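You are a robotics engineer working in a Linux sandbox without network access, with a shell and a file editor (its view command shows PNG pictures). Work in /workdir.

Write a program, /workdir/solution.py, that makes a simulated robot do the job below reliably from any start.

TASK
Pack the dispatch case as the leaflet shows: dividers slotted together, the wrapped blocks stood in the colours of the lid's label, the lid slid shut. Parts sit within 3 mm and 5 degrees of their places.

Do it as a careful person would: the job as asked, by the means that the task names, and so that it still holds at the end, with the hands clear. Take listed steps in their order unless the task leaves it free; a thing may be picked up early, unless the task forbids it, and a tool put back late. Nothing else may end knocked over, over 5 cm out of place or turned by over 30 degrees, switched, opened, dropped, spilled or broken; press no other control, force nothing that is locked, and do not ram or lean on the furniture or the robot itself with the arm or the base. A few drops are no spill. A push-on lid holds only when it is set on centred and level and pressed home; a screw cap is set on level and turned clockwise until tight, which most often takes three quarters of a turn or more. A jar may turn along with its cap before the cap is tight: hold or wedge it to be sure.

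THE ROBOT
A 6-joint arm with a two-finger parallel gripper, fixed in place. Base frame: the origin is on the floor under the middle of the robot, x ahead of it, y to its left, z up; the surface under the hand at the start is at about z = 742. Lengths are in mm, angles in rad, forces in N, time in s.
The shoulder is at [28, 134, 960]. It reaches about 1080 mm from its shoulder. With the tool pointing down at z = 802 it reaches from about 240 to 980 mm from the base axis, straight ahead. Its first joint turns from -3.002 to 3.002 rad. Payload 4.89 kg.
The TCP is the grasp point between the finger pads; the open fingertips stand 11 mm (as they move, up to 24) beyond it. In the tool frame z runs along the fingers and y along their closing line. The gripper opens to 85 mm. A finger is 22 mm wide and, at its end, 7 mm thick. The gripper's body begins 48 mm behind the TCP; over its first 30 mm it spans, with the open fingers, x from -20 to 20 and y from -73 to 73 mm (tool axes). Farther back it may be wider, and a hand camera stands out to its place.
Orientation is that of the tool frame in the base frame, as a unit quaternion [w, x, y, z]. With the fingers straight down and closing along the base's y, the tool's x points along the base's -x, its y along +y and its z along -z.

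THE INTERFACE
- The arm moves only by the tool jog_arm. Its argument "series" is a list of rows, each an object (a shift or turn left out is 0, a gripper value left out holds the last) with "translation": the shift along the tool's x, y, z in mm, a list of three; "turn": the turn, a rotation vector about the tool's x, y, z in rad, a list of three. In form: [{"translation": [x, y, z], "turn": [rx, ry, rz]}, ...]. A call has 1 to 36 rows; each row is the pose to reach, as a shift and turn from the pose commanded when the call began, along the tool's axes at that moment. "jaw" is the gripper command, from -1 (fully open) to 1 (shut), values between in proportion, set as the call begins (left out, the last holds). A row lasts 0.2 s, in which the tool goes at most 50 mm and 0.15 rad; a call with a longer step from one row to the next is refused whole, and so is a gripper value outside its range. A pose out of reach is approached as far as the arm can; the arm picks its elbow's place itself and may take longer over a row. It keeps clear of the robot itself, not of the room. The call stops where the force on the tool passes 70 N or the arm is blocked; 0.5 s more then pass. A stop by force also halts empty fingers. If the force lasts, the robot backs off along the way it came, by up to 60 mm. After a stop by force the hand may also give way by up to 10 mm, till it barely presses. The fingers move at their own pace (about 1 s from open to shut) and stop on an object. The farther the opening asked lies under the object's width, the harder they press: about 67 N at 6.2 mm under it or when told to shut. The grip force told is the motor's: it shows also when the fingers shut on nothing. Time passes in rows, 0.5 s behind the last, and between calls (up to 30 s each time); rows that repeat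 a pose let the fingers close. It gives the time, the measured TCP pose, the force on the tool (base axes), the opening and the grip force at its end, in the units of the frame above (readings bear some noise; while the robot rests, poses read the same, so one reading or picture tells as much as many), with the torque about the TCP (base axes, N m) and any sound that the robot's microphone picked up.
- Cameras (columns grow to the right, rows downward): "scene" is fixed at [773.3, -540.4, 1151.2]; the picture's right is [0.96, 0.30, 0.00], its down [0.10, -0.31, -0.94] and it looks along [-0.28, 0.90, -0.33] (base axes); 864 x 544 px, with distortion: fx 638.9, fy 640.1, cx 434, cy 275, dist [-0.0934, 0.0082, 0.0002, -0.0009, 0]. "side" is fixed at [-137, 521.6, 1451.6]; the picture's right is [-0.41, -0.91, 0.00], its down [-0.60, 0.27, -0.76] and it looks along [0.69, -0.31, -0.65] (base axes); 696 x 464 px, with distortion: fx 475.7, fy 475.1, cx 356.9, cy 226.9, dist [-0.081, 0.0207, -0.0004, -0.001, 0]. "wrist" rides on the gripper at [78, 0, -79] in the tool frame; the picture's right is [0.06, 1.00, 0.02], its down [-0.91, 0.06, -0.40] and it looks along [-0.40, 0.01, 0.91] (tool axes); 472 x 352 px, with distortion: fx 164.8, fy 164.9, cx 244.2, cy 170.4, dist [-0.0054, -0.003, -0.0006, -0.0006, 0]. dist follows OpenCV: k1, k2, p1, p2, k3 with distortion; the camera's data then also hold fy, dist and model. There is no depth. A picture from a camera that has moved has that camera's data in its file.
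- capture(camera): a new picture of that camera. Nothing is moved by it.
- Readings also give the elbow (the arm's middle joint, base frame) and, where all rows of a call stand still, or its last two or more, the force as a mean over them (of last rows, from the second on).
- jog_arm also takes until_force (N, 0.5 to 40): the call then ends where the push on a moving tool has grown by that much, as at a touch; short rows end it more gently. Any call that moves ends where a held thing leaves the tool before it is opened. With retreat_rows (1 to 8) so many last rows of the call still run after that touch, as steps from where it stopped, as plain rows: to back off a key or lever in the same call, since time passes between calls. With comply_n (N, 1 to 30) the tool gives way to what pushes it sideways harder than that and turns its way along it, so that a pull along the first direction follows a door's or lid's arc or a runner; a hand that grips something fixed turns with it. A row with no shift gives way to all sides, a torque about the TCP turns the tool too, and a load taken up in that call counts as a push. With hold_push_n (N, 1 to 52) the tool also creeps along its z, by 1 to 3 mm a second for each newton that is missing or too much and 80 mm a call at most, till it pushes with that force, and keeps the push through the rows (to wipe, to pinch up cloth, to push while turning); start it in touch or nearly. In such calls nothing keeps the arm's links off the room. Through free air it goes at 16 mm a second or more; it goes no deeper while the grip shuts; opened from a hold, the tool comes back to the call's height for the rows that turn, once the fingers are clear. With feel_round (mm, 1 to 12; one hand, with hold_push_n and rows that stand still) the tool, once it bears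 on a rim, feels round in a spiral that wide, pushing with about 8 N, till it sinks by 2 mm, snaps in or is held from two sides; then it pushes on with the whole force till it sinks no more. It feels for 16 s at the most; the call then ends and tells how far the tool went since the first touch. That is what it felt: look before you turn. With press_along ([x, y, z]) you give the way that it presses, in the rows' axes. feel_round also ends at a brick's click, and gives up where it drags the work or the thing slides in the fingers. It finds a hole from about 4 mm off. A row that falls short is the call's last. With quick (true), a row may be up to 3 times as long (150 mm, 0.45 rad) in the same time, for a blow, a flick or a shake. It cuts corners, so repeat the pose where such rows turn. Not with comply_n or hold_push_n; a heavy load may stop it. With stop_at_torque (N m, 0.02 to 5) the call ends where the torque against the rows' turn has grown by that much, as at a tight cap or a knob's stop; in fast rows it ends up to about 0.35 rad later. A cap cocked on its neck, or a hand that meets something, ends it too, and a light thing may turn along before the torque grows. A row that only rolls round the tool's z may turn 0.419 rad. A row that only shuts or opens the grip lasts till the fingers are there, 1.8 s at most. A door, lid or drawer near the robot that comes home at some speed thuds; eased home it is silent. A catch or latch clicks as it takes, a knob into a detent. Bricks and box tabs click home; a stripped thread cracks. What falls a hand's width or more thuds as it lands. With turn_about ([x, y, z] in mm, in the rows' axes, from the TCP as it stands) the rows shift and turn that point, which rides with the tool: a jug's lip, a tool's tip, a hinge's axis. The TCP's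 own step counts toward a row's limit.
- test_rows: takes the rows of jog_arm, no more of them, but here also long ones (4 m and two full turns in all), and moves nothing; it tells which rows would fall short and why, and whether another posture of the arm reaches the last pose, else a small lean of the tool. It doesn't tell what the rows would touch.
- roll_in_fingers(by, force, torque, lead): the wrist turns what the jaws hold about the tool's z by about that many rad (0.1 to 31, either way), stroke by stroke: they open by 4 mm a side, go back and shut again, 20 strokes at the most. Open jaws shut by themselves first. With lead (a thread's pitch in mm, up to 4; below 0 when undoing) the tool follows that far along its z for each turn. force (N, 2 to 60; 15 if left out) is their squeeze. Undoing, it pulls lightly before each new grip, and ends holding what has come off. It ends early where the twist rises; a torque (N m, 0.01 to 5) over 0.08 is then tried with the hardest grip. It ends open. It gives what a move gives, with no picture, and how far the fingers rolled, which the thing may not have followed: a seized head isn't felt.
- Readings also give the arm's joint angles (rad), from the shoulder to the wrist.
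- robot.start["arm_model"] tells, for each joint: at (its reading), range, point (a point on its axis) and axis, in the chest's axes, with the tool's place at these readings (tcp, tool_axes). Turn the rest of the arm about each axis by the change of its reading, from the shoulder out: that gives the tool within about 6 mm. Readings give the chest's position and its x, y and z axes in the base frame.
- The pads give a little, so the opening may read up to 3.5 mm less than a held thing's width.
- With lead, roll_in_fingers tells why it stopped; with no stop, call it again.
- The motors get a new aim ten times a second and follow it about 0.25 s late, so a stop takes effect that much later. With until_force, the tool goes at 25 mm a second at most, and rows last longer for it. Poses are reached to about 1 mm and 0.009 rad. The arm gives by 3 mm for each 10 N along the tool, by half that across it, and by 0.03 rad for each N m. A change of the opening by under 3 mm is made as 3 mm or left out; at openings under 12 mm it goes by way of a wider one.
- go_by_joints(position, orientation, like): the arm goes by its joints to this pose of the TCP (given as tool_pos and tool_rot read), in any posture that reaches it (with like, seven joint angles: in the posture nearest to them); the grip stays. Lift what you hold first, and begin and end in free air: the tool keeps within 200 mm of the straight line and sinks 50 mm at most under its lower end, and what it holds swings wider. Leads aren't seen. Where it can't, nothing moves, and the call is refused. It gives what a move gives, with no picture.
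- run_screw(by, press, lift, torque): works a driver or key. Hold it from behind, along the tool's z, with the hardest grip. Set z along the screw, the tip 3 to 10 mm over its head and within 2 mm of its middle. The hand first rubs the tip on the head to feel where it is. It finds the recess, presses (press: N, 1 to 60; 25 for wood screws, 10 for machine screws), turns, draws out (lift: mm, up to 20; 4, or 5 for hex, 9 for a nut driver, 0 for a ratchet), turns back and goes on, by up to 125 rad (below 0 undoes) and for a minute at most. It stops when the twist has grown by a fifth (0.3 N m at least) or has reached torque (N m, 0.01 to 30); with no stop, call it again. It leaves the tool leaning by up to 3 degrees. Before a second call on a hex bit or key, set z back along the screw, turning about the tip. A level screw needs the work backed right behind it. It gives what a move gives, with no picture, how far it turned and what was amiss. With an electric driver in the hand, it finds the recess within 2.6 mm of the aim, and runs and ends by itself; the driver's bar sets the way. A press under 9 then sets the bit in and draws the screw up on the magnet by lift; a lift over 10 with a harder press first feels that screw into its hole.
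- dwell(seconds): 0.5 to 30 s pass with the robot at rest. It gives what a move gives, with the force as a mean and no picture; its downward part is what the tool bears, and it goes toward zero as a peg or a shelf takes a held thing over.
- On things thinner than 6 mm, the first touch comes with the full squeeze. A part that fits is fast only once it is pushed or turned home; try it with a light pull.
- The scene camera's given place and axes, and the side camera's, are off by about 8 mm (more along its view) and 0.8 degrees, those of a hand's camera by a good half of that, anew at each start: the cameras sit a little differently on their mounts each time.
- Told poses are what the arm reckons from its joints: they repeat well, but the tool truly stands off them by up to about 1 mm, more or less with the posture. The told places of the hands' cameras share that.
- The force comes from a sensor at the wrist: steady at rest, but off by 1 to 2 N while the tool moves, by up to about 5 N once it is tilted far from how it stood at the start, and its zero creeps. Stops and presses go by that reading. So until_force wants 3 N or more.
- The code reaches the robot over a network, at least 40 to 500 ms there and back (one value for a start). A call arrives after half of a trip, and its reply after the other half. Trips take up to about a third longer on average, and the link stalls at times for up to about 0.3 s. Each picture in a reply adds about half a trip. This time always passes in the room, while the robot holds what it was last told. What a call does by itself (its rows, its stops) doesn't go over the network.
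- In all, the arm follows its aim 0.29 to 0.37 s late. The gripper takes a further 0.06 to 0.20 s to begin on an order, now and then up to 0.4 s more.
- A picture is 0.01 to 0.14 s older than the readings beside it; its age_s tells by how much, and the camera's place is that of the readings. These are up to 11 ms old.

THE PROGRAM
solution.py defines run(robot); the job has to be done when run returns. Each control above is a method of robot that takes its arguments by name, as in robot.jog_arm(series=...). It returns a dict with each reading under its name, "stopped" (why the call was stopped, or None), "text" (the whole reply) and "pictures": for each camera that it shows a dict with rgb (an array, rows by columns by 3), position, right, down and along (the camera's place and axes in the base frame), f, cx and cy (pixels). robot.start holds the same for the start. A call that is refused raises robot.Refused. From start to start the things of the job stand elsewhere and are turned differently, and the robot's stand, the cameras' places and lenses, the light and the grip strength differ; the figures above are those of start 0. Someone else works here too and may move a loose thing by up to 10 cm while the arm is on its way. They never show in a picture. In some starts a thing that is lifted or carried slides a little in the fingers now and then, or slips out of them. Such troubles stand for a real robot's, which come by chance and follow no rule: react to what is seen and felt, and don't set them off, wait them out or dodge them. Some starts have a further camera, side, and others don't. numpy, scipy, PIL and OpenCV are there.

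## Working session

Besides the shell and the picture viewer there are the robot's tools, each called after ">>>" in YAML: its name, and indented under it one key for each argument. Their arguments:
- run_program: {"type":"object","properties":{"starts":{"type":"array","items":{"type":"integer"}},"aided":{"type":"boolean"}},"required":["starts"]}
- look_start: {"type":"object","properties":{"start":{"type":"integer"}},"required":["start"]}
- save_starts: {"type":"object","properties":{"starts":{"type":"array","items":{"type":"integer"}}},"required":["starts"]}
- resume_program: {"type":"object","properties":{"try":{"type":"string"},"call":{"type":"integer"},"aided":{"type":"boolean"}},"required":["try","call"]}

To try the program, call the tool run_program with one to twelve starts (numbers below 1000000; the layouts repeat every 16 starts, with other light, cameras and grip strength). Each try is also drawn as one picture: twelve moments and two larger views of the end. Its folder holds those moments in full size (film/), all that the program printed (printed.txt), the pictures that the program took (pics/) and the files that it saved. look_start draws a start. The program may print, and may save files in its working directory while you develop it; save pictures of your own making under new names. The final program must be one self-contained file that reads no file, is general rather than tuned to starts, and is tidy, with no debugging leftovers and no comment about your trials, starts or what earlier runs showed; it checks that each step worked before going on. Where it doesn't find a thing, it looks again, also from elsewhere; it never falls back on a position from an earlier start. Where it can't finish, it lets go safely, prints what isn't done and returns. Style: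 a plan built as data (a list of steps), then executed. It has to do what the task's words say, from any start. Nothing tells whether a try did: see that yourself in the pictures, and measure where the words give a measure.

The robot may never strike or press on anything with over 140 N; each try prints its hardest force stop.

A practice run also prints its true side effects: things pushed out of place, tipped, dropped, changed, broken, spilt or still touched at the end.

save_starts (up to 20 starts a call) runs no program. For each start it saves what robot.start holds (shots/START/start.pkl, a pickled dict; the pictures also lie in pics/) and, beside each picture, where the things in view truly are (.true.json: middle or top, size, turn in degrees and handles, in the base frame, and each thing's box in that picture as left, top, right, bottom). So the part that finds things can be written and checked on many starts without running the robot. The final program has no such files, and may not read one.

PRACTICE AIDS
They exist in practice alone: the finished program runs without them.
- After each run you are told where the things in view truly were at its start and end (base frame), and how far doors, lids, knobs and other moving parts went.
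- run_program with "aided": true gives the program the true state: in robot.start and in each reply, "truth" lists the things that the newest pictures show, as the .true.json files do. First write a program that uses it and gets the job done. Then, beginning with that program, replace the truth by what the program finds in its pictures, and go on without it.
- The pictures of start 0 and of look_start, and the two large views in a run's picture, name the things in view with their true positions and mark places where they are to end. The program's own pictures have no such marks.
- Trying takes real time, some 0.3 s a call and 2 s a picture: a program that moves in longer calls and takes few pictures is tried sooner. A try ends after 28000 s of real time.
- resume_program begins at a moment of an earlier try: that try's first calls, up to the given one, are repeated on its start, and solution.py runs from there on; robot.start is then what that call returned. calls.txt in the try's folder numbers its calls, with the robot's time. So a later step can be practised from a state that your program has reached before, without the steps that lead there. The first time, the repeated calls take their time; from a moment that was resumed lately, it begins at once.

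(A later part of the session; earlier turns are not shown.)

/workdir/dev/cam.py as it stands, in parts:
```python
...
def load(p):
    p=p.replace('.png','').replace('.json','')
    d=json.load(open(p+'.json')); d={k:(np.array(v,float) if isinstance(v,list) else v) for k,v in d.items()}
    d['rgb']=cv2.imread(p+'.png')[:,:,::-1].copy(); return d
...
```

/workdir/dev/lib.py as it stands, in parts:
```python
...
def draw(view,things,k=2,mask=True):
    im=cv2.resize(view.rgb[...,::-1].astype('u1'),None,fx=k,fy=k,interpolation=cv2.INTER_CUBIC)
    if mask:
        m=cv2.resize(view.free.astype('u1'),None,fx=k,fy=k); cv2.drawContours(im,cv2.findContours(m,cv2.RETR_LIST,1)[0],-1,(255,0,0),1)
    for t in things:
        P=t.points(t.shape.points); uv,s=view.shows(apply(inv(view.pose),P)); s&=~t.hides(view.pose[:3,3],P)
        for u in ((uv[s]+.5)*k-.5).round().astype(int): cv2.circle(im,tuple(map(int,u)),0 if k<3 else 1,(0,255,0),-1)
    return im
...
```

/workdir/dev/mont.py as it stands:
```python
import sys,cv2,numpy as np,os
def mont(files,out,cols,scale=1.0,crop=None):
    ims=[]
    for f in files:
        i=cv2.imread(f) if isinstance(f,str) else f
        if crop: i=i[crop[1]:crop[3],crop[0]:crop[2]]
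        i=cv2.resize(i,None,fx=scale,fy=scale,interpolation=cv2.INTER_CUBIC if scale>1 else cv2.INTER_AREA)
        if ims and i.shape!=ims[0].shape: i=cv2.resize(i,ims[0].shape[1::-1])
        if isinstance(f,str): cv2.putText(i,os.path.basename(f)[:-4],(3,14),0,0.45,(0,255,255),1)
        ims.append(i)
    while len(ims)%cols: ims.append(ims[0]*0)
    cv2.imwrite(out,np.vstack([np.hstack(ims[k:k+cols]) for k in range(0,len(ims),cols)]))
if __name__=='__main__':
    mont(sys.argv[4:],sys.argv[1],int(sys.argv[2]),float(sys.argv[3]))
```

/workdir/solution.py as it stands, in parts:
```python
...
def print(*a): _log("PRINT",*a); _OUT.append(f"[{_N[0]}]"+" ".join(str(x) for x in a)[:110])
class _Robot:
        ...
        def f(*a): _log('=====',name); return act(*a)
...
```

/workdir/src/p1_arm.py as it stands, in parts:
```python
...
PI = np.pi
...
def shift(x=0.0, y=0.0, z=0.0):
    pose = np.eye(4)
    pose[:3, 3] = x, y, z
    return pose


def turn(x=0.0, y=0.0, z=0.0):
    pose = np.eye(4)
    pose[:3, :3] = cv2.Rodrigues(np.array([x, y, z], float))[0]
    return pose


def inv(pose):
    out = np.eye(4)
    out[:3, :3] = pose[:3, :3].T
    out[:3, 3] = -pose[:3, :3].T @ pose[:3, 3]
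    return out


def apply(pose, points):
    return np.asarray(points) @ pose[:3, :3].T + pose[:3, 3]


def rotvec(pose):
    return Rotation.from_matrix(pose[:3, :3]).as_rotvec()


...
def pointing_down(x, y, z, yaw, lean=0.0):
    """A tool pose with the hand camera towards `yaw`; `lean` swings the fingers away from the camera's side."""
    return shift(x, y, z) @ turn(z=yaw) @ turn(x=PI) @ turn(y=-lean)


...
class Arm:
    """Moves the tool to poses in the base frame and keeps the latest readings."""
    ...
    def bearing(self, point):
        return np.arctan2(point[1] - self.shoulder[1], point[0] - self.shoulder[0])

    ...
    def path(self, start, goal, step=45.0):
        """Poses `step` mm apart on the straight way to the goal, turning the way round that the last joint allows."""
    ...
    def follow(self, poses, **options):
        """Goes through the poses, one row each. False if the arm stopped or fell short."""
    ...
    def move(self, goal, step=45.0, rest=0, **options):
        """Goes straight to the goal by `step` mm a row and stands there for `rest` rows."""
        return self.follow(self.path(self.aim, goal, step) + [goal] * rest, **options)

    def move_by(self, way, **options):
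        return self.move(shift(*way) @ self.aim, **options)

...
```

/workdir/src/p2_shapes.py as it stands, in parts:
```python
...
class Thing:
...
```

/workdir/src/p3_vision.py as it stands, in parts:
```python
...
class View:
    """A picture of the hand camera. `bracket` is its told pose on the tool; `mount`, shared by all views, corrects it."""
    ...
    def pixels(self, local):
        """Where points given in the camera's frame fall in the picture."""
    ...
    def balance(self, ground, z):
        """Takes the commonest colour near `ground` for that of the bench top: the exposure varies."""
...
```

>>> run_program:
  starts: [0,1,4,7]
  aided: true

```text
start 0: the program ran to its end; ended at 311 s after 192 calls; force stops 0; side effects: case long is still touched; picture: runs/008_start0/film.png
truly, at the start (base frame, mm): dispatch case middle [572.0, 422.0, 782.0], turned -37.0 degrees; long divider middle [365.0, 520.0, 762.0], turned -42.0 degrees; long divider middle [388.0, 545.0, 762.0], turned -42.0 degrees; short divider middle [309.0, 446.0, 758.0], turned -49.0 degrees; short divider middle [342.0, 495.0, 762.0], turned -42.0 degrees; short divider middle [410.0, 570.0, 762.0], turned -42.0 degrees; copper wrapped block middle [674.0, 86.0, 770.0], turned -166.0 degrees; silver wrapped block middle [723.0, 54.0, 770.0], turned -166.0 degrees; dark wrapped block middle [822.0, 149.0, 770.0], turned -7.0 degrees; silver wrapped block middle [691.0, 265.0, 770.0], turned 47.0 degrees; dark wrapped block middle [748.0, 178.0, 770.0], turned 139.0 degrees; copper wrapped block middle [537.0, 308.0, 770.0], turned 16.0 degrees; copper wrapped block middle [580.0, 81.0, 770.0], turned 61.0 degrees; dark wrapped block middle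 [671.0, 359.0, 770.0], turned -68.0 degrees; silver wrapped block middle [652.0, 26.0, 770.0], turned 34.0 degrees; dark wrapped block middle [735.0, 313.0, 770.0], turned 126.0 degrees
truly, at the end (base frame, mm): dispatch case middle [572.0, 422.0, 782.0], turned -37.0 degrees; long divider middle [318.0, 525.0, 906.0], turned 64.0 degrees; long divider middle [582.0, 436.0, 766.0], turned -37.0 degrees; short divider middle [309.0, 446.0, 758.0], turned -49.0 degrees; short divider middle [342.0, 495.0, 762.0], turned -42.0 degrees; short divider middle [410.0, 570.0, 762.0], turned -42.0 degrees; copper wrapped block middle [674.0, 86.0, 770.0], turned -166.0 degrees; silver wrapped block middle [723.0, 54.0, 770.0], turned -166.0 degrees; dark wrapped block middle [822.0, 149.0, 770.0], turned -7.0 degrees; silver wrapped block middle [691.0, 265.0, 770.0], turned 47.0 degrees; dark wrapped block middle [748.0, 178.0, 770.0], turned 139.0 degrees; copper wrapped block middle [537.0, 308.0, 770.0], turned 16.0 degrees; copper wrapped block middle [580.0, 81.0, 770.0], turned 61.0 degrees; dark wrapped block middle [671.0, 359.0, 770.0], turned -68.0 degrees; silver wrapped block middle [652.0, 26.0, 770.0], turned 34.0 degrees; dark wrapped block middle [735.0, 313.0, 770.0], turned 126.0 degrees
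[174]slot in long divider 2: the part met something
[192]slot in long divider 2: the hand has no room at the case
[192]Not done: slot in long divider 2; slot in short divider 1; slot in short divider 2; slot in short divider 3; s cpu 39

start 1: the program ran to its end; ended at 90 s after 41 calls; force stops 0; side effects: none; picture: runs/008_start1/film.png
truly, at the start (base frame, mm): dispatch case middle [163.0, 667.0, 788.0], turned -173.0 degrees; long divider middle [-17.0, 620.0, 769.0], turned 4.0 degrees; long divider middle [-19.0, 654.0, 769.0], turned 4.0 degrees; short divider middle [-11.0, 520.0, 769.0], turned 4.0 degrees; short divider middle [-13.0, 554.0, 769.0], turned 4.0 degrees; short divider middle [-15.0, 587.0, 769.0], turned 4.0 degrees; copper wrapped block middle [336.0, 582.0, 777.0], turned 85.0 degrees; silver wrapped block middle [357.0, 644.0, 777.0], turned 128.0 degrees; dark wrapped block middle [473.0, 654.0, 777.0], turned -111.0 degrees; silver wrapped block middle [372.0, 542.0, 777.0], turned 120.0 degrees; dark wrapped block middle [426.0, 467.0, 777.0], turned 127.0 degrees; copper wrapped block middle [313.0, 656.0, 777.0], turned -95.0 degrees; copper wrapped block middle [473.0, 442.0, 777.0], turned -63.0 degrees; dark wrapped block middle [401.0, 733.0, 777.0], turned -9.0 degrees; silver wrapped block middle [551.0, 692.0, 777.0], turned -89.0 degrees; dark wrapped block middle [565.0, 516.0, 777.0], turned 105.0 degrees
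truly, at the end (base frame, mm): dispatch case middle [163.0, 667.0, 788.0], turned -173.0 degrees; long divider middle [-17.0, 620.0, 769.0], turned 4.0 degrees; long divider middle [-19.0, 654.0, 769.0], turned 4.0 degrees; short divider middle [-11.0, 520.0, 769.0], turned 4.0 degrees; short divider middle [-13.0, 554.0, 769.0], turned 4.0 degrees; short divider middle [-15.0, 587.0, 769.0], turned 4.0 degrees; copper wrapped block middle [336.0, 582.0, 777.0], turned 85.0 degrees; silver wrapped block middle [357.0, 644.0, 777.0], turned 128.0 degrees; dark wrapped block middle [473.0, 654.0, 777.0], turned -111.0 degrees; silver wrapped block middle [372.0, 542.0, 777.0], turned 120.0 degrees; dark wrapped block middle [426.0, 467.0, 777.0], turned 127.0 degrees; copper wrapped block middle [313.0, 656.0, 777.0], turned -95.0 degrees; copper wrapped block middle [473.0, 442.0, 777.0], turned -63.0 degrees; dark wrapped block middle [401.0, 733.0, 777.0], turned -9.0 degrees; silver wrapped block middle [551.0, 692.0, 777.0], turned -89.0 degrees; dark wrapped block middle [565.0, 516.0, 777.0], turned 105.0 degrees
[27]find the parts and read the label: the leaflet is not to be seen
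[41]find the parts and read the label: the leaflet is not to be seen
[41]Not done: find the parts and read the label; slot in long divider 1; slot in long divider 2; slot in short div cpu 15

start 4: the program ran to its end; ended at 86 s after 41 calls; force stops 0; side effects: none; picture: runs/008_start4/film.png
truly, at the start (base frame, mm): dispatch case middle [239.0, 636.0, 786.0], turned 176.0 degrees; long divider middle [31.0, 610.0, 766.0], turned 177.0 degrees; long divider middle [34.0, 680.0, 766.0], turned -3.0 degrees; short divider middle [28.0, 540.0, 766.0], turned -3.0 degrees; short divider middle [29.0, 575.0, 766.0], turned -3.0 degrees; short divider middle [33.0, 645.0, 766.0], turned 177.0 degrees; copper wrapped block middle [582.0, 522.0, 774.0], turned 69.0 degrees; silver wrapped block middle [488.0, 616.0, 774.0], turned -57.0 degrees; dark wrapped block middle [367.0, 693.0, 774.0], turned 150.0 degrees; silver wrapped block middle [334.0, 549.0, 774.0], turned 159.0 degrees; dark wrapped block middle [514.0, 665.0, 774.0], turned -107.0 degrees; copper wrapped block middle [473.0, 408.0, 774.0], turned 71.0 degrees; copper wrapped block middle [450.0, 697.0, 774.0], turned 75.0 degrees; dark wrapped block middle [503.0, 486.0, 774.0], turned 75.0 degrees; silver wrapped block middle [530.0, 733.0, 774.0], turned 89.0 degrees; dark wrapped block middle [604.0, 572.0, 774.0], turned -173.0 degrees
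truly, at the end (base frame, mm): dispatch case middle [239.0, 636.0, 786.0], turned 176.0 degrees; long divider middle [31.0, 610.0, 766.0], turned 177.0 degrees; long divider middle [34.0, 680.0, 766.0], turned -3.0 degrees; short divider middle [28.0, 540.0, 766.0], turned -3.0 degrees; short divider middle [29.0, 575.0, 766.0], turned -3.0 degrees; short divider middle [33.0, 645.0, 766.0], turned 177.0 degrees; copper wrapped block middle [582.0, 522.0, 774.0], turned 69.0 degrees; silver wrapped block middle [488.0, 616.0, 774.0], turned -57.0 degrees; dark wrapped block middle [367.0, 693.0, 774.0], turned 150.0 degrees; silver wrapped block middle [334.0, 549.0, 774.0], turned 159.0 degrees; dark wrapped block middle [514.0, 665.0, 774.0], turned -107.0 degrees; copper wrapped block middle [473.0, 408.0, 774.0], turned 71.0 degrees; copper wrapped block middle [450.0, 697.0, 774.0], turned 75.0 degrees; dark wrapped block middle [503.0, 486.0, 774.0], turned 75.0 degrees; silver wrapped block middle [530.0, 733.0, 774.0], turned 89.0 degrees; dark wrapped block middle [604.0, 572.0, 774.0], turned -173.0 degrees
[27]find the parts and read the label: the leaflet is not to be seen
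[41]find the parts and read the label: the leaflet is not to be seen
[41]Not done: find the parts and read the label; slot in long divider 1; slot in long divider 2; slot in short div cpu 15

start 7: the program ran to its end; ended at 104 s after 41 calls; force stops 0; side effects: none; picture: runs/008_start7/film.png
truly, at the start (base frame, mm): dispatch case middle [605.0, 406.0, 772.0], turned -66.0 degrees; long divider middle [395.0, 568.0, 753.0], turned -41.0 degrees; long divider middle [418.0, 594.0, 753.0], turned -41.0 degrees; short divider middle [328.0, 491.0, 753.0], turned -41.0 degrees; short divider middle [351.0, 517.0, 753.0], turned -41.0 degrees; short divider middle [373.0, 542.0, 753.0], turned -41.0 degrees; copper wrapped block middle [652.0, 150.0, 761.0], turned -62.0 degrees; silver wrapped block middle [571.0, 170.0, 761.0], turned -66.0 degrees; dark wrapped block middle [787.0, 198.0, 761.0], turned -45.0 degrees; silver wrapped block middle [614.0, 195.0, 761.0], turned -33.0 degrees; dark wrapped block middle [670.0, 263.0, 761.0], turned 139.0 degrees; copper wrapped block middle [700.0, 19.0, 761.0], turned 120.0 degrees; copper wrapped block middle [703.0, 191.0, 761.0], turned -35.0 degrees; dark wrapped block middle [762.0, 154.0, 761.0], turned -66.0 degrees; silver wrapped block middle [397.0, 391.0, 761.0], turned 106.0 degrees; dark wrapped block middle [923.0, 262.0, 761.0], turned 8.0 degrees
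truly, at the end (base frame, mm): dispatch case middle [605.0, 406.0, 772.0], turned -66.0 degrees; long divider middle [395.0, 568.0, 753.0], turned -41.0 degrees; long divider middle [418.0, 594.0, 753.0], turned -41.0 degrees; short divider middle [328.0, 491.0, 753.0], turned -41.0 degrees; short divider middle [351.0, 517.0, 753.0], turned -41.0 degrees; short divider middle [373.0, 542.0, 753.0], turned -41.0 degrees; copper wrapped block middle [652.0, 150.0, 761.0], turned -62.0 degrees; silver wrapped block middle [571.0, 170.0, 761.0], turned -66.0 degrees; dark wrapped block middle [787.0, 198.0, 761.0], turned -45.0 degrees; silver wrapped block middle [614.0, 195.0, 761.0], turned -33.0 degrees; dark wrapped block middle [670.0, 263.0, 761.0], turned 139.0 degrees; copper wrapped block middle [700.0, 19.0, 761.0], turned 120.0 degrees; copper wrapped block middle [703.0, 191.0, 761.0], turned -35.0 degrees; dark wrapped block middle [762.0, 154.0, 761.0], turned -66.0 degrees; silver wrapped block middle [397.0, 391.0, 761.0], turned 106.0 degrees; dark wrapped block middle [923.0, 262.0, 761.0], turned 8.0 degrees
[27]find the parts and read the label: the leaflet is not to be seen
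[41]find the parts and read the label: the leaflet is not to be seen
[41]Not done: find the parts and read the label; slot in long divider 1; slot in long divider 2; slot in short div cpu 15
```

```bash
cd /workdir && cat >> dev/lib.py <<'E'
import json,os
class Run:
    def __init__(s,name):
        s.d=f'/workdir/runs/{name}'; s.meta,s.fits=pickle.load(open(s.d+'/views.pkl','rb'))
    def view(s,n,mount=None):
        m=s.meta[n]; f=f'{s.d}/pics/{n:03d}_wrist'; p=json.load(open(f+'.json')); p['rgb']=cv2.imread(f+'.png')[...,::-1]
        v=View(p,m['bracket'],m['mount'] if mount is None else mount,m['opening']); v.balance(m['ground'],m['z']); v.covers=[Thing(*c) for c in m['covers']]; v.n=n
        return v
    def things(s,n): return [Thing(k,p,sc,score) for m,k,p,sc,score,by in s.fits if m==n]
    def by(s,*names): return [n for n,m in s.meta.items() if m['by'] in names]
E
cat > dev/show.py <<'E'
from lib import *
# show.py k cols crop run:n,n ...
k=int(sys.argv[1]); cols=int(sys.argv[2]); crop=int(sys.argv[3]); ims=[]
for a in sys.argv[4:]:
    name,ns=a.split(':'); R=Run(name)
    for n in map(int,ns.split(',')):
        v=R.view(n); im=draw(v,R.things(n) or v.covers,k,False)
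        if crop:
            c=v.pixels(apply(inv(v.pose)@v.tool,(25,0,45))); x=int(np.clip(c[0]-crop,0,472-2*crop)); y=int(np.clip(c[1]-crop,0,352-2*crop))
            im=im[y*k:(y+2*crop)*k,x*k:(x+2*crop)*k].copy()
        cv2.putText(im,f'{name[9:]}:{n}',(3,14),0,.5,(0,255,255),1); ims.append(im)
mont(ims,'/workdir/dev/a.png',cols)
E
grep -v TRUTH runs/008_start0/log.txt | sed -n '12,150p' | cut -c1-190; cat runs/008_start0/pics/002_wrist.json
```

```text
[11] rise 662 2  t 21.0 [454.5, 396.7, 917.5] F [0.0, -0.1, -0.1] T [0.01, 0.0, 0.0] op 85.1 0.0  
[12] travel 677 15  t 24.7 [454.9, 396.9, 877.7] F [-0.5, -0.3, 0.3] T [0.03, -0.08, 0.0] op 85.1 0.1  
[14] rise 662 2  t 30.1 [454.9, 397.1, 916.7] F [-0.3, -0.1, -0.5] T [0.01, -0.05, -0.01] op 85.1 0.1  
[15] travel 677 9  t 32.6 [279.2, 537.0, 931.4] F [-0.66, -0.12, 0.12] T [0.07, -0.06, 0.0] op 85.1 0.1  
[17] travel 677 7  t 35.0 [395.5, 442.1, 931.6] F [-0.22, -0.12, 0.09] T [-0.03, -0.11, -0.01] op 85.1 0.0  
[19] travel 677 7  t 37.4 [511.8, 347.6, 931.6] F [-0.12, -0.01, 0.36] T [-0.04, -0.06, -0.02] op 85.1 0.0  
[21] travel 677 7  t 39.7 [627.9, 252.7, 931.9] F [-0.07, 0.03, -0.14] T [-0.06, -0.05, -0.02] op 85.1 0.2  
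[23] travel 677 7  t 42.1 [744.0, 158.0, 931.6] F [-0.19, -0.2, 0.21] T [-0.02, -0.07, 0.0] op 85.1 0.1  
[25] travel 677 16  t 46.3 [843.2, 89.6, 931.3] F [-0.13, -0.53, 0.36] T [0.03, -0.05, 0.01] op 85.1 0.0  
[27] travel 677 8  t 48.9 [687.8, 216.4, 931.8] F [-0.48, -0.28, 0.05] T [0.1, -0.08, 0.0] op 85.1 0.1  
[29] travel 677 8  t 51.4 [532.8, 342.9, 931.6] F [-0.7, -0.07, 0.24] T [0.03, -0.12, -0.02] op 85.1 0.0  
[31] travel 677 8  t 54.0 [362.5, 481.7, 931.8] F [-0.84, 0.32, 0.16] T [0.03, -0.06, -0.05] op 85.1 0.0  
[32] STOCK 9.7 z 741.6 scale 0.968 mount [-0.76 -2.8   0.7 ] [-1.77  4.41 -9.06]
[32]      case  [571.78 421.15 741.64] -37.0 1.0 0.86
[32]      leaflet  [699.43 452.28 741.64] -39.2 1.0 0.67
[32]      lid  [429.67 371.8  741.64] 136.2 1.0 0.93
[32]      long cream [387.75 544.36 745.03] 137.6 1.0 0.54
[32]      long cream [364.94 519.26 745.19] 137.6 1.0 0.53
[32]      short brown [342.3  494.31 744.51] 137.6 1.0 0.56
[32]      short brown [826.55 -50.49 741.86] 137.8 1.0 0.38
[32]      block dark [734.78 311.81 741.64] 33.6 1.0 0.4
[32]      block copper [674.58  84.57 741.64] 15.2 1.0 0.4
[32]      block copper [579.65  80.1  741.64] 59.2 1.0 0.36
[32]      block dark [671.38 357.85 741.64] 20.4 1.0 0.35
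[32]      block silver [691.29 263.66 741.64] 46.0 1.0 0.34
[32]      block silver [651.93  25.55 741.64] 32.0 1.0 0.34
[32]      block dark [747.73 177.05 741.64] 51.7 1.0 0.34
[32]      block copper [505.91 242.94 741.64] -8.8 1.0 0.34
[32]      block dark [821.65 148.17 741.64] -8.8 1.0 0.33
[32]      block silver [707.16 -19.52 741.64] 46.3 1.0 0.28
[32]      block copper [537.48 306.96 741.64] 17.3 1.0 0.27
[33] travel 677 9 {'jaw': 1.0} t 67.0 [516.1, 463.4, 864.5] F [-0.3, 0.2, 0.7] T [-0.03, -0.06, 0.0] op 0.0 50.0  
[34]   fit check_case case  [572.11 421.14 741.64] -37.0 d [0.27 0.19 0.  ] [ 0.  0. -0.] sc 0.8
[35] touch 887 1  t 68.2 [516.1, 463.4, 852.7] F [-0.7, -0.1, 0.5] T [0.02, -0.11, -0.01] op 0.0 49.8  
[36] touch 888 21 {'until_force': 5} t 71.6 [516.8, 463.6, 844.7] F [-0.5, 0.0, 0.8] T [0.03, -0.11, -0.01] op 0.0 49.9 stopped in row 14: the force on the tool changed by as much as was ask
[37] rise 662 3  t 72.9 [516.2, 463.2, 916.9] F [-0.4, 0.1, 0.3] T [-0.01, -0.07, -0.02] op 0.0 49.6  
[37] ===== slot in long divider 1
[38] travel 677 17 {'jaw': 0.49} t 77.1 [387.0, 544.0, 843.5] F [-0.7, 0.0, 0.6] T [0.0, -0.1, 0.0] op 22.1 0.1  
[39]   fit take long cream [388.32 544.06 745.26] 137.6 d [-0.62 -0.16  0.07] [ 0.  0. -0.] sc 0.94
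[39]   fit take long cream [388.35 544.03 745.19] 137.6 d [ 4.34 -0.16  0.01] [ 0.  0. -0.] sc 0.94
[39]   fit take long cream [383.62 548.36 745.27] 137.6 d [ 0.75 -0.17  0.08] [0. 0. 0.] sc 0.82
[40] take 914 4  t 78.9 [388.4, 544.0, 812.5] F [-0.1, 0.0, 0.4] T [0.0, -0.01, 0.01] op 22.1 0.1  
[41] take 915 6 {'until_force': 6} t 80.8 [388.0, 543.8, 789.0] F [-0.3, 0.0, 1.1] T [0.0, -0.04, 0.01] op 22.1 0.0  
[42] take 917 1 {'jaw': 1.0} t 82.4 [388.0, 543.8, 789.1] F [-0.1, 0.16, 0.74] T [0.01, -0.03, 0.0] op 5.6 65.5  
[43] take 923 3  t 83.7 [388.3, 543.8, 809.6] F [0.0, -0.3, 0.1] T [0.03, -0.01, 0.0] op 5.6 64.9  
[44] rise 662 5  t 85.5 [387.9, 543.7, 916.4] F [-0.4, -0.1, -0.3] T [0.0, -0.05, -0.02] op 5.6 64.8  
[45] travel 677 9  t 88.1 [582.1, 434.6, 879.2] F [-0.7, 0.3, 0.3] T [-0.05, -0.11, 0.0] op 5.6 64.9  
[46]   fit check_case case  [572.13 420.94 741.79] -37.0 d [ 0.14 -0.14  0.  ] [0. 0. 0.] sc 0.86
[46]   fit check_held long cream [582.6  434.59 835.08] 142.9 d [-0.59  0.   -0.19] [0. 8. 1.] sc 0.85
[47] line_up 1005 5 {'until_force': 6} t 90.1 [582.5, 434.1, 868.0] F [-0.3, 0.1, 0.39] T [-0.03, -0.09, 0.0] op 5.6 65.1  
[48]   fit check_case case  [572.24 420.81 741.79] -37.0 d [ 0.16 -0.03  0.  ] [ 0.  0. -0.] sc 0.83
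[48]   fit check_held long cream [582.91 433.94 823.75] 143.0 d [-0.25 -0.04 -0.17] [-0.  2.  0.] sc 0.85
[49] line_up 1005 3 {'until_force': 6} t 91.7 [581.5, 434.7, 866.8] F [-0.25, -0.02, 0.32] T [0.03, -0.04, 0.0] op 5.6 64.4  
[50]   fit check_case case  [572.03 420.76 741.79] -37.0 d [-0.14 -0.17  0.  ] [0. 0. 0.] sc 0.86
[50]   fit check_held long cream [581.45 434.49 822.51] 142.9 d [-0.04  0.   -0.11] [ 0.  2. -0.] sc 0.86
[51] line_up 1005 3 {'until_force': 6} t 93.3 [582.6, 433.7, 868.1] F [-0.51, -0.27, 0.32] T [0.02, -0.07, 0.0] op 5.6 65.2  
[52]   fit check_case case  [572.08 420.56 741.79] -37.1 d [ 0.17 -0.13  0.  ] [ 0.  0. -1.] sc 0.84
[52]   fit check_held long cream [582.82 433.58 823.49] 142.9 d [-0.02  0.    0.05] [-0. -1. -0.] sc 0.85
[53] line_up 1005 3 {'until_force': 6} t 94.9 [581.4, 434.4, 868.0] F [-0.82, -0.63, 0.12] T [0.11, -0.13, -0.02] op 5.6 65.1  
[54]   fit check_case case  [572.24 420.82 741.79] -37.1 d [-0.03  0.3   0.  ] [ 0.  0. -0.] sc 0.86
[54]   fit check_held long cream [581.8  434.48 823.44] 142.9 d [-0.08 -0.   -0.07] [-0.  0.  0.] sc 0.85
[55] line_up 1005 3 {'until_force': 6} t 96.5 [582.2, 434.9, 867.9] F [-0.46, -0.33, -0.07] T [0.06, -0.08, -0.02] op 5.6 65.6  
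[56] lower_in 1033 30 {'until_force': 4} t 103.3 [582.2, 434.8, 802.7] F [0.1, -0.1, 0.4] T [0.02, 0.0, 0.0] op 5.6 65.1  
[57] let_go 926 1 {'jaw': 0.7} t 105.0 [582.2, 434.8, 802.7] F [0.12, 0.01, 0.26] T [0.0, 0.0, -0.01] op 12.8 0.1  
[58] lower_in 1044 8  t 107.4 [582.0, 434.6, 875.0] F [-0.1, -0.6, -0.3] T [0.08, -0.02, -0.01] op 12.8 0.1  
[59] rise 662 2  t 108.5 [581.4, 434.6, 917.0] F [-0.3, 0.3, -0.4] T [-0.06, -0.03, -0.02] op 12.8 0.1  
[60] travel 677 6 {'jaw': 1.0} t 110.5 [582.0, 433.7, 866.1] F [-0.6, -0.1, 0.0] T [0.01, -0.09, 0.0] op 0.0 53.1  
[61]   fit check_case case  [572.28 420.74 741.79] -37.0 d [ 0.08 -0.04  0.  ] [0. 0. 1.] sc 0.82
[62] touch 887 2  t 111.9 [581.9, 433.9, 849.7] F [-0.2, -0.5, 0.6] T [0.06, -0.04, 0.01] op 0.0 53.9  
[63] touch 888 21 {'until_force': 8} t 116.3 [582.4, 434.2, 805.0] F [-0.1, 0.0, 2.0] T [0.08, 0.07, 0.0] op 0.0 54.4 stopped in row 19: the force on the tool changed by as much as was asked
[64] rise 662 5  t 118.0 [582.0, 434.2, 916.7] F [-0.4, 0.0, -0.3] T [0.0, -0.06, -0.02] op 0.0 53.5  
[64] PRINT long proud -0.7
[64] ===== slot in long divider 2
[65] travel 677 11 {'jaw': 0.49} t 121.0 [364.2, 518.8, 843.8] F [-0.1, 0.0, -0.1] T [-0.01, -0.02, 0.0] op 22.1 0.1  
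[66]   fit take long cream [365.04 519.07 745.17] 137.6 d [-0.21  0.07 -0.18] [ 0.  0. -0.] sc 0.93
[66]   fit take long cream [365.07 519.04 745.11] 137.6 d [ 4.75  0.07 -0.23] [ 0.  0. -0.] sc 0.93
[66]   fit take long cream [363.46 520.45 747.25] 137.6 d [-3.11  0.11  1.91] [ 0.  0. -0.] sc 0.92
[67] take 914 4  t 122.8 [364.7, 517.7, 813.1] F [0.1, -0.2, 0.5] T [0.01, 0.01, 0.01] op 22.1 0.0  
[68] take 915 7 {'until_force': 6} t 125.0 [365.1, 519.5, 788.9] F [-0.2, -0.1, 0.4] T [0.02, -0.03, 0.01] op 22.1 0.0  
[69] take 917 1 {'jaw': 1.0} t 126.7 [365.1, 519.6, 789.0] F [-0.12, -0.19, 0.46] T [0.05, -0.02, -0.01] op 5.6 64.7  
[70] take 923 3  t 128.1 [365.5, 520.4, 809.0] F [-0.5, -0.4, -0.6] T [0.05, -0.07, -0.02] op 5.6 65.1  
[71] rise 662 5  t 130.0 [365.0, 520.1, 917.2] F [0.4, -0.2, -0.3] T [0.03, 0.06, -0.01] op 5.6 64.5  
[72] travel 677 10  t 132.7 [562.2, 407.0, 879.2] F [0.0, 0.0, 0.1] T [0.01, 0.0, 0.0] op 5.6 64.6  
[73]   fit check_case case  [572.41 420.93 741.79] -37.0 d [-0.01  0.23  0.  ] [ 0.  0. -1.] sc 0.86
[73]   fit check_held long cream [563.48 406.34 835.75] 143.1 d [-1.42 -0.08  0.42] [-0.  4.  2.] sc 0.85
[74] line_up 1005 6 {'until_force': 6} t 135.0 [560.8, 407.7, 866.7] F [-0.09, 0.06, 0.23] T [0.0, -0.05, -0.01] op 5.6 64.7  
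[75]   fit check_case case  [572.24 421.02 741.79] -37.0 d [-0.19 -0.03  0.  ] [0. 0. 0.] sc 0.87
[75]   fit check_held long cream [562.28 406.9  822.92] 143.0 d [-0.37 -0.01 -0.24] [0. 2. 0.] sc 0.83
[76] line_up 1005 3 {'until_force': 6} t 136.6 [560.8, 408.7, 867.7] F [-0.19, -0.12, 0.14] T [0.01, -0.07, 0.0] op 5.6 65.2  
[77]   fit check_case case  [572.24 421.06 741.79] -37.1 d [-0.03  0.03  0.  ] [ 0.  0. -0.] sc 0.87
[77]   fit check_held long cream [561.62 408.11 823.45] 143.0 d [-0.01 -0.01 -0.19] [ 0.  3. -0.] sc 0.85
[78] line_up 1005 3 {'until_force': 6} t 138.2 [561.0, 407.8, 867.5] F [0.03, -0.31, 0.13] T [0.07, -0.02, -0.02] op 5.6 65.3  
[79]   fit check_case case  [572.36 420.97 741.79] -37.0 d [ 0.14 -0.    0.  ] [0. 0. 1.] sc 0.86
[79]   fit check_held long cream [562.48 406.82 823.53] 143.1 d [-0.11  0.   -0.1 ] [-0.  1.  0.] sc 0.82
[80] line_up 1005 3 {'until_force': 6} t 139.9 [561.1, 407.7, 867.5] F [-0.05, -0.14, 0.04] T [0.01, 0.0, -0.02] op 5.6 65.2  
[81]   fit check_case case  [572.31 421.1  741.79] -37.1 d [-0.12  0.08  0.  ] [ 0.  0. -1.] sc 0.86
[81]   fit check_held long cream [562.01 407.14 823.6 ] 143.1 d [ 0.01 -0.    0.04] [-0. -0.  0.] sc 0.84
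[82] line_up 1005 3 {'until_force': 6} t 141.5 [560.6, 408.5, 867.8] F [0.12, -0.26, -0.34] T [0.05, 0.06, -0.03] op 5.6 65.2  
[83] lower_in 1033 30 {'until_force': 4} t 143.5 [561.2, 408.4, 861.4] F [0.5, -0.4, 0.0] T [-0.05, -0.07, -0.01] op 5.6 65.0 stopped in row 7: the force on the tool changed by as much as wa
[83] PRINT blocked 6.1 of 65.4
[84] lower_in 1039 2  t 144.7 [560.4, 409.7, 867.6] F [0.0, 0.2, -0.8] T [-0.03, 0.0, -0.01] op 5.6 64.4  
[85]   fit check_case case  [572.19 421.29 741.79] -37.2 d [-0.21  0.08  0.  ] [ 0.  0. -2.] sc 0.87
[85]   fit check_held long cream [561.93 409.07 823.54] 142.6 d [0.21 0.   0.12] [-0. -0. -0.] sc 0.84
[86] line_up 1005 3 {'until_force': 6} t 146.3 [560.4, 407.4, 867.4] F [0.12, -0.02, -0.53] T [-0.02, 0.05, -0.02] op 5.6 64.7  
[87]   fit check_case case  [571.99 421.32 741.79] -37.2 d [-0.17 -0.09  0.  ] [ 0.  0. -0.] sc 0.87
[87]   fit check_held long cream [561.57 407.02 823.48] 143.1 d [-0.04 -0.03 -0.06] [-0.  1.  1.] sc 0.83
[88] line_up 1005 3 {'until_force': 6} t 147.9 [559.9, 408.5, 867.5] F [-0.05, 0.04, -0.34] T [-0.03, -0.04, -0.02] op 5.6 64.9  
[89]   fit check_case case  [572.03 421.39 741.79] -37.2 d [-0.01  0.08  0.  ] [ 0.  0. -0.] sc 0.87
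[89]   fit check_held long cream [560.85 407.84 823.41] 142.6 d [-0.17 -0.01 -0.04] [-0. -2. -0.] sc 0.84
[90] line_up 1005 3 {'until_force': 6} t 149.5 [560.1, 407.5, 867.5] F [-0.08, 0.11, -0.05] T [-0.02, -0.02, -0.01] op 5.6 64.9  
[91]   fit check_case case  [572.51 421.36 741.79] -37.2 d [0.4  0.27 0.  ] [0. 0. 1.] sc 0.87
[91]   fit check_held long cream [561.67 407.1  823.78] 143.2 d [ 0.24 -0.02  0.14] [-0.  0.  1.] sc 0.84
[92] line_up 1005 3 {'until_force': 6} t 151.1 [561.1, 407.9, 867.5] F [-0.13, 0.11, -0.14] T [-0.06, -0.06, -0.01] op 5.6 65.2  
[93]   fit check_case case  [572.24 421.52 741.79] -37.2 d [-0.31 -0.03  0.  ] [0. 0. 0.] sc 0.85
[93]   fit check_held long cream [562.49 407.45 823.64] 142.7 d [-0.15 -0.01 -0.14] [ 0.  1. -0.] sc 0.83
[94] line_up 1005 3 {'until_force': 6} t 152.7 [560.2, 407.8, 867.4] F [0.02, 0.17, -0.23] T [-0.01, -0.02, -0.01] op 5.6 65.2  
[95] lower_in 1033 30 {'until_force': 4} t 154.6 [559.9, 407.8, 863.2] F [-0.1, -0.2, 0.0] T [0.04, -0.01, -0.01] op 5.6 65.5 stopped in row 6: the force on the tool changed by as much as wa
[95] PRINT blocked 3.8 of 65.4
[96] lower_in 1039 2  t 155.8 [560.8, 407.9, 867.5] F [-0.2, 0.1, 0.0] T [0.0, -0.05, -0.01] op 5.6 64.8  
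[97]   fit check_case case  [572.05 421.2  741.79] -37.2 d [ 0.04 -0.37  0.  ] [ 0.  0. -0.] sc 0.87
[97]   fit check_held long cream [561.82 406.81 823.42] 142.8 d [ 0.06 -0.    0.06] [-0. -3.  1.] sc 0.84
[98] line_up 1005 3 {'until_force': 6} t 157.4 [561.0, 409.4, 867.2] F [-0.32, -0.34, -0.24] T [0.08, -0.07, -0.01] op 5.6 65.2  
[99]   fit check_case case  [572.35 421.35 741.79] -37.2 d [0.14 0.3  0.  ] [0. 0. 0.] sc 0.87
[99]   fit check_held long cream [562.47 409.04 823.19] 142.8 d [ 0.19 -0.01  0.09] [0. 1. 0.] sc 0.83
[100] line_up 1005 3 {'until_force': 6} t 159.0 [561.3, 408.4, 867.1] F [0.04, -0.37, -0.19] T [0.07, -0.01, -0.01] op 5.6 64.9  
[101]   fit check_case case  [572.22 421.33 741.79] -37.2 d [-0.09 -0.09  0.  ] [ 0.  0. -0.] sc 0.86
[101]   fit check_held long cream [562.68 408.01 823.27] 142.8 d [-0.12 -0.   -0.01] [-0. -2. -0.] sc 0.85
[102] line_up 1005 3 {'until_force': 6} t 160.7 [560.9, 409.4, 868.3] F [-0.06, -0.14, -0.15] T [0.01, -0.02, -0.01] op 5.6 64.6  
[103]   fit check_case case  [572.14 421.22 741.79] -37.2 d [ 0.   -0.13  0.  ] [0. 0. 0.] sc 0.86
[103]   fit check_held long cream [562.03 408.33 824.35] 142.8 d [0.02 0.01 0.02] [-0. -1. -0.] sc 0.85
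[104] line_up 1005 3 {'until_force': 6} t 162.2 [561.1, 408.1, 867.3] F [0.04, 0.03, -0.12] T [-0.01, 0.0, 0.0] op 5.6 64.7  
[105]   fit check_case case  [572.13 421.28 741.79] -37.2 d [-0.04  0.04  0.  ] [ 0.  0. -1.] sc 0.86
[105]   fit check_held long cream [562.66 407.4  823.15] 143.3 d [-0.11 -0.   -0.12] [0. 2. 0.] sc 0.82
[106] line_up 1005 3 {'until_force': 6} t 163.9 [561.0, 409.2, 867.1] F [0.44, 0.4, -0.15] T [-0.09, 0.09, -0.01] op 5.6 65.1  
[107] lower_in 1033 30 {'until_force': 4} t 165.7 [561.0, 409.2, 861.7] F [0.5, -0.2, 0.3] T [-0.04, 0.01, -0.02] op 5.6 64.7 stopped in row 6: the force on the tool changed by as much as wa
[107] PRINT blocked 5.4 of 65.4
[108] lower_in 1039 2  t 166.8 [560.8, 409.1, 866.9] F [0.1, -0.2, -0.7] T [0.04, 0.01, -0.01] op 5.6 65.0  
[109]   fit check_case case  [572.1  421.39 741.79] -37.2 d [-0.1   0.07  0.  ] [ 0.  0. -0.] sc 0.87
[109]   fit check_held long cream [561.72 408.73 822.95] 142.3 d [ 0.18 -0.01  0.07] [0. 1. 0.] sc 0.84
{"position": [334.8, 273.2, 1105.2], "right": [-0.7418, 0.6701, -0.0266], "down": [0.5361, 0.6165, 0.5767], "along": [0.4029, 0.4135, -0.8165], "f": 164.8, "cx": 244.2, "cy": 170.4, "fy": 164.9, "dist": [-0.0054, -0.003, -0.0006, -0.0006, 0], "model": "radial", "age_s": 0.037}
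```

```bash
cd /workdir && cat src/p1_arm.py > solution.py && cat >> solution.py <<'E'
def run(robot):
    np.set_printoptions(precision=1,suppress=True,linewidth=200)
    a=Arm(robot); f=open('log.txt','w')
    g=pointing_down(520,380,950,a.bearing((520,380))+PI+1.2)
    a.move(g,rest=2)
    def e(): 
        d=inv(a.aim)@a.pose; return "(%.1f %.1f %.1f|%.0f %.0f %.0f)"%(*d[:3,3],*rotvec(d)*1000)
    def series(name,fn,n=8):
        r=[]
        for i in range(n): fn(i); r.append(e())
        print(name,*r,file=f)
    series('still',lambda i:a.follow([a.aim]),5)
    series('still5',lambda i:a.follow([a.aim]*5),3)
    for d in (0.03,0.1,0.3,1,3):
        series(f'z-{d}',lambda i:a.move_by((0,0,-d)))
    series('x+.3',lambda i:a.move_by((.3,0,0)))
    series('x+-.3',lambda i:a.move_by((.3*(-1)**i,0,0)))
    series('x+-1',lambda i:a.move_by((1*(-1)**i,0,0)))
    series('z+-5 1row',lambda i:a.move_by((0,0,5*(-1)**i)))
    series('z+-5 10row',lambda i:a.move_by((0,0,5*(-1)**i),step=.5))
    series('z-.3 rest4',lambda i:a.move_by((0,0,-.3),rest=4))
    series('z-.3 until',lambda i:a.move_by((0,0,-.3),until_force=5))
    series('z-1/still',lambda i:a.move_by((0,0,-1*(i%3==0))),12)
    f.close()
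E
```

```text
(no output)
```

>>> run_program:
  starts: [0]
  aided: true

```text
start 0: the program ran to its end; ended at 137 s after 117 calls; force stops 0; side effects: none; picture: runs/009_start0/film.png
truly, at the start (base frame, mm): dispatch case middle [572.0, 422.0, 782.0], turned -37.0 degrees; long divider middle [365.0, 520.0, 762.0], turned -42.0 degrees; long divider middle [388.0, 545.0, 762.0], turned -42.0 degrees; short divider middle [309.0, 446.0, 758.0], turned -49.0 degrees; short divider middle [342.0, 495.0, 762.0], turned -42.0 degrees; short divider middle [410.0, 570.0, 762.0], turned -42.0 degrees; copper wrapped block middle [674.0, 86.0, 770.0], turned -166.0 degrees; silver wrapped block middle [723.0, 54.0, 770.0], turned -166.0 degrees; dark wrapped block middle [822.0, 149.0, 770.0], turned -7.0 degrees; silver wrapped block middle [691.0, 265.0, 770.0], turned 47.0 degrees; dark wrapped block middle [748.0, 178.0, 770.0], turned 139.0 degrees; copper wrapped block middle [537.0, 308.0, 770.0], turned 16.0 degrees; copper wrapped block middle [580.0, 81.0, 770.0], turned 61.0 degrees; dark wrapped block middle [671.0, 359.0, 770.0], turned -68.0 degrees; silver wrapped block middle [652.0, 26.0, 770.0], turned 34.0 degrees; dark wrapped block middle [735.0, 313.0, 770.0], turned 126.0 degrees
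truly, at the end (base frame, mm): dispatch case middle [572.0, 422.0, 782.0], turned -37.0 degrees; long divider middle [365.0, 520.0, 762.0], turned -42.0 degrees; long divider middle [388.0, 545.0, 762.0], turned -42.0 degrees; short divider middle [309.0, 446.0, 758.0], turned -49.0 degrees; short divider middle [342.0, 495.0, 762.0], turned -42.0 degrees; short divider middle [410.0, 570.0, 762.0], turned -42.0 degrees; copper wrapped block middle [674.0, 86.0, 770.0], turned -166.0 degrees; silver wrapped block middle [723.0, 54.0, 770.0], turned -166.0 degrees; dark wrapped block middle [822.0, 149.0, 770.0], turned -7.0 degrees; silver wrapped block middle [691.0, 265.0, 770.0], turned 47.0 degrees; dark wrapped block middle [748.0, 178.0, 770.0], turned 139.0 degrees; copper wrapped block middle [537.0, 308.0, 770.0], turned 16.0 degrees; copper wrapped block middle [580.0, 81.0, 770.0], turned 61.0 degrees; dark wrapped block middle [671.0, 359.0, 770.0], turned -68.0 degrees; silver wrapped block middle [652.0, 26.0, 770.0], turned 34.0 degrees; dark wrapped block middle [735.0, 313.0, 770.0], turned 126.0 degrees
```

```bash
cd /workdir && cat runs/009_start0/log.txt
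```

```text
still (-0.1 0.1 -0.3|0 0 -4) (-0.1 0.1 -0.3|0 0 -4) (-0.1 0.1 -0.3|0 0 -4) (-0.1 0.1 -0.4|0 0 -4) (-0.2 0.2 -0.3|0 0 -4)
still5 (-0.1 0.1 -0.4|0 0 -4) (-0.1 0.1 -0.4|0 0 -4) (-0.1 0.1 -0.4|0 0 -4)
z-0.03 (-0.1 0.1 -0.3|0 0 -4) (-0.1 0.1 -0.5|0 0 -4) (-0.1 0.1 -0.5|0 0 -4) (-0.2 0.2 -0.4|0 0 -4) (-0.1 0.1 -0.5|0 0 -4) (-0.1 0.1 -0.5|0 0 -4) (-0.1 0.1 -0.5|0 0 -4) (-0.1 0.1 -0.5|0 0 -4)
z-0.1 (-0.2 0.2 -0.6|0 0 -4) (-0.1 0.1 -0.7|0 0 -4) (-0.1 0.1 -0.8|0 0 -4) (-0.1 0.1 -0.9|0 0 -4) (-0.1 0.1 -1.0|0 0 -4) (-0.2 0.2 -1.1|0 0 -4) (-0.2 -0.2 -0.3|0 0 -4) (-0.2 -0.2 -0.5|0 0 -4)
z-0.3 (-0.2 -0.2 -0.7|0 0 -4) (-0.2 -0.1 -1.0|0 0 -4) (-0.2 0.3 -0.0|0 0 -4) (-0.2 0.3 -0.3|0 0 -4) (-0.2 0.3 -0.6|0 0 -4) (-0.2 0.3 -0.9|0 0 -4) (-0.1 -0.0 -0.3|0 0 -4) (-0.1 -0.0 -0.6|0 0 -4)
z-1 (-0.3 0.1 -0.6|0 0 -4) (-0.1 -0.0 -0.5|0 0 -4) (-0.1 0.1 -0.7|0 0 -4) (0.0 -0.1 -0.6|0 0 -4) (0.2 -0.2 -0.9|0 0 -4) (-0.1 -0.0 -0.8|0 0 -4) (0.0 0.0 -0.7|0 0 -4) (0.1 0.0 -0.5|0 0 -4)
z-3 (-0.1 -0.1 -0.7|0 0 -4) (-0.2 0.2 -0.2|0 0 -4) (-0.1 -0.0 -0.2|0 0 -4) (-0.1 -0.0 -0.4|0 0 -4) (-0.1 -0.0 -1.1|0 0 -4) (-0.1 -0.3 -0.7|0 0 -4) (-0.2 -0.2 -0.5|0 0 -4) (-0.0 0.1 -0.5|0 0 -4)
x+.3 (-0.2 0.5 -0.5|0 0 -4) (-0.1 -0.4 -0.7|0 0 -4) (-0.2 -0.2 -0.7|0 0 -4) (-0.3 0.1 -0.7|0 0 -4) (0.7 -0.6 -0.4|0 0 -4) (0.6 -0.2 -0.4|0 0 -4) (0.5 0.1 -0.4|0 0 -4) (0.4 0.3 -0.4|0 0 -4)
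x+-.3 (0.3 -0.3 -0.5|0 0 -4) (0.4 -0.6 -0.5|0 0 -4) (0.3 -0.3 -0.5|0 0 -4) (0.4 -0.6 -0.5|0 0 -4) (0.3 -0.3 -0.5|0 0 -4) (0.4 -0.6 -0.5|0 0 -4) (0.3 -0.3 -0.5|0 0 -4) (0.4 -0.6 -0.5|0 0 -4)
x+-1 (0.1 0.3 -0.5|0 0 -4) (0.4 -0.6 -0.5|0 0 -4) (0.1 0.3 -0.5|0 0 -4) (0.4 -0.6 -0.5|0 0 -4) (0.1 0.3 -0.5|0 0 -4) (0.4 -0.6 -0.5|0 0 -4) (0.1 0.3 -0.5|0 0 -4) (0.4 -0.6 -0.5|0 0 -4)
z+-5 1row (0.4 -0.6 -0.5|0 0 -4) (0.3 -0.9 -0.4|0 0 -4) (0.3 -0.5 -0.4|0 0 -4) (0.1 -0.8 -1.0|0 0 -4) (0.3 -0.7 -0.3|0 0 -4) (0.4 -0.7 -1.0|0 0 -4) (0.2 -0.5 -0.3|0 0 -4) (0.3 -0.7 -1.1|0 0 -4)
z+-5 10row (0.5 -0.6 -1.1|0 0 -4) (0.7 -0.6 -0.9|0 0 -4) (0.5 -0.3 -0.8|0 0 -4) (0.6 -0.3 -0.8|0 0 -4) (0.6 -0.0 -0.9|0 0 -4) (0.6 -0.1 -1.0|0 0 -4) (0.5 0.1 -0.9|0 0 -4) (0.7 0.1 -1.0|0 0 -4)
z-.3 rest4 (0.6 0.2 -1.3|0 0 -4) (-0.3 0.2 -0.4|0 0 -4) (-0.3 0.2 -0.7|0 0 -4) (-0.3 0.2 -1.0|0 0 -4) (-0.3 0.2 -0.5|0 0 -4) (-0.3 0.2 -0.8|0 0 -4) (-0.3 0.2 -1.1|0 0 -4) (-0.2 0.0 -0.2|0 0 -4)
z-.3 until (-0.2 0.0 -0.5|0 0 -4) (-0.2 0.0 -0.8|0 0 -4) (-0.2 0.0 -1.1|0 0 -4) (-0.3 0.1 -0.5|0 0 -4) (-0.3 0.1 -0.9|0 0 -4) (-0.3 0.1 -1.2|0 0 -4) (-0.3 0.1 -0.4|0 0 -4) (-0.3 0.1 -0.8|0 0 -4)
z-1/still (-0.2 0.2 -0.8|0 0 -4) (-0.2 0.2 -0.9|0 0 -4) (-0.2 0.2 -0.9|0 0 -4) (0.6 -0.0 -0.7|0 0 -4) (0.5 -0.0 -0.7|0 0 -4) (0.5 -0.0 -0.7|0 0 -4) (-0.4 0.1 -0.9|0 0 -4) (-0.3 0.1 -1.0|0 0 -4) (-0.3 0.1 -1.0|0 0 -4) (0.6 0.2 -0.9|0 0 -4) (0.5 0.2 -1.0|0 0 -4) (0.5 0.2 -1.0|0 0 -4)
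```

```bash
cd /workdir && cat src/p1_arm.py > solution.py && cat >> solution.py <<'E'
def run(robot):
    np.set_printoptions(precision=2,suppress=True,linewidth=200)
    a=Arm(robot); f=open('log.txt','w'); rng=np.random.default_rng(0)
    for xy in ((520,380),(300,760)):
      g=pointing_down(*xy,1010 if xy[0]<400 else 950,a.bearing(xy)+PI+1.57)
      a.move(g,rest=2)
      for name,off,step in (('z10/1',shift(z=-10),50),('z10/3',shift(z=-10),3.4),('z10/7',shift(z=-10),1.5),('z25/1',shift(z=-25),50),('xz/1',shift(5,0,-10),50),('xz/3',shift(5,0,-10),4),('xzr/1',shift(5,0,-10)@turn(z=.04),50),('xzr/3',shift(5,0,-10)@turn(z=.04),4),('xyzr/2',shift(5,5,-10)@turn(.02,.02,.04),7)):
        E=[];D=[]
        for i in range(7):
            goal=g@shift(*rng.uniform(-1,1,3))@turn(*rng.uniform(-.006,.006,3))
            a.follow([goal@off]*2+a.path(goal@off,goal,step)+[goal])
            d=inv(a.aim)@a.pose; E.append([*d[:3,3],*rotvec(d)*1000])
            a.move_by((0,0,-6),step=3)
            d=inv(a.aim)@a.pose; D.append([*d[:3,3],*rotvec(d)*1000])
        print(name,np.mean(E,0).round(1),np.std(E,0),'then',np.mean(D,0).round(1),np.std(D,0),file=f)
    f.close()
E
```

```text
(no output)
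```

>>> run_program:
  starts: [13]
  aided: true

```text
start 13: the program ran to its end; ended at 388 s after 254 calls; force stops 0; side effects: none; picture: runs/010_start13/film.png
truly, at the start (base frame, mm): dispatch case middle [229.0, 773.0, 776.0], turned -1.0 degrees; long divider middle [0.0, 638.0, 756.0], turned 2.0 degrees; long divider middle [-1.0, 672.0, 756.0], turned 2.0 degrees; short divider middle [-2.0, 707.0, 756.0], turned 2.0 degrees; short divider middle [-4.0, 775.0, 756.0], turned 2.0 degrees; short divider middle [-3.0, 741.0, 756.0], turned 2.0 degrees; copper wrapped block middle [441.0, 746.0, 764.0], turned 128.0 degrees; silver wrapped block middle [419.0, 797.0, 764.0], turned 151.0 degrees; dark wrapped block middle [500.0, 584.0, 764.0], turned -64.0 degrees; silver wrapped block middle [376.0, 723.0, 764.0], turned 14.0 degrees; dark wrapped block middle [466.0, 667.0, 764.0], turned 35.0 degrees; copper wrapped block middle [429.0, 842.0, 764.0], turned 133.0 degrees; copper wrapped block middle [608.0, 606.0, 764.0], turned 89.0 degrees; dark wrapped block middle [519.0, 856.0, 764.0], turned 53.0 degrees; silver wrapped block middle [338.0, 616.0, 764.0], turned 77.0 degrees; dark wrapped block middle [523.0, 679.0, 764.0], turned -20.0 degrees
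truly, at the end (base frame, mm): dispatch case middle [229.0, 773.0, 776.0], turned -1.0 degrees; long divider middle [0.0, 638.0, 756.0], turned 2.0 degrees; long divider middle [-1.0, 672.0, 756.0], turned 2.0 degrees; short divider middle [-2.0, 707.0, 756.0], turned 2.0 degrees; short divider middle [-4.0, 775.0, 756.0], turned 2.0 degrees; short divider middle [-3.0, 741.0, 756.0], turned 2.0 degrees; copper wrapped block middle [441.0, 746.0, 764.0], turned 128.0 degrees; silver wrapped block middle [419.0, 797.0, 764.0], turned 151.0 degrees; dark wrapped block middle [500.0, 584.0, 764.0], turned -64.0 degrees; silver wrapped block middle [376.0, 723.0, 764.0], turned 14.0 degrees; dark wrapped block middle [466.0, 667.0, 764.0], turned 35.0 degrees; copper wrapped block middle [429.0, 842.0, 764.0], turned 133.0 degrees; copper wrapped block middle [608.0, 606.0, 764.0], turned 89.0 degrees; dark wrapped block middle [519.0, 856.0, 764.0], turned 53.0 degrees; silver wrapped block middle [338.0, 616.0, 764.0], turned 77.0 degrees; dark wrapped block middle [523.0, 679.0, 764.0], turned -20.0 degrees
```

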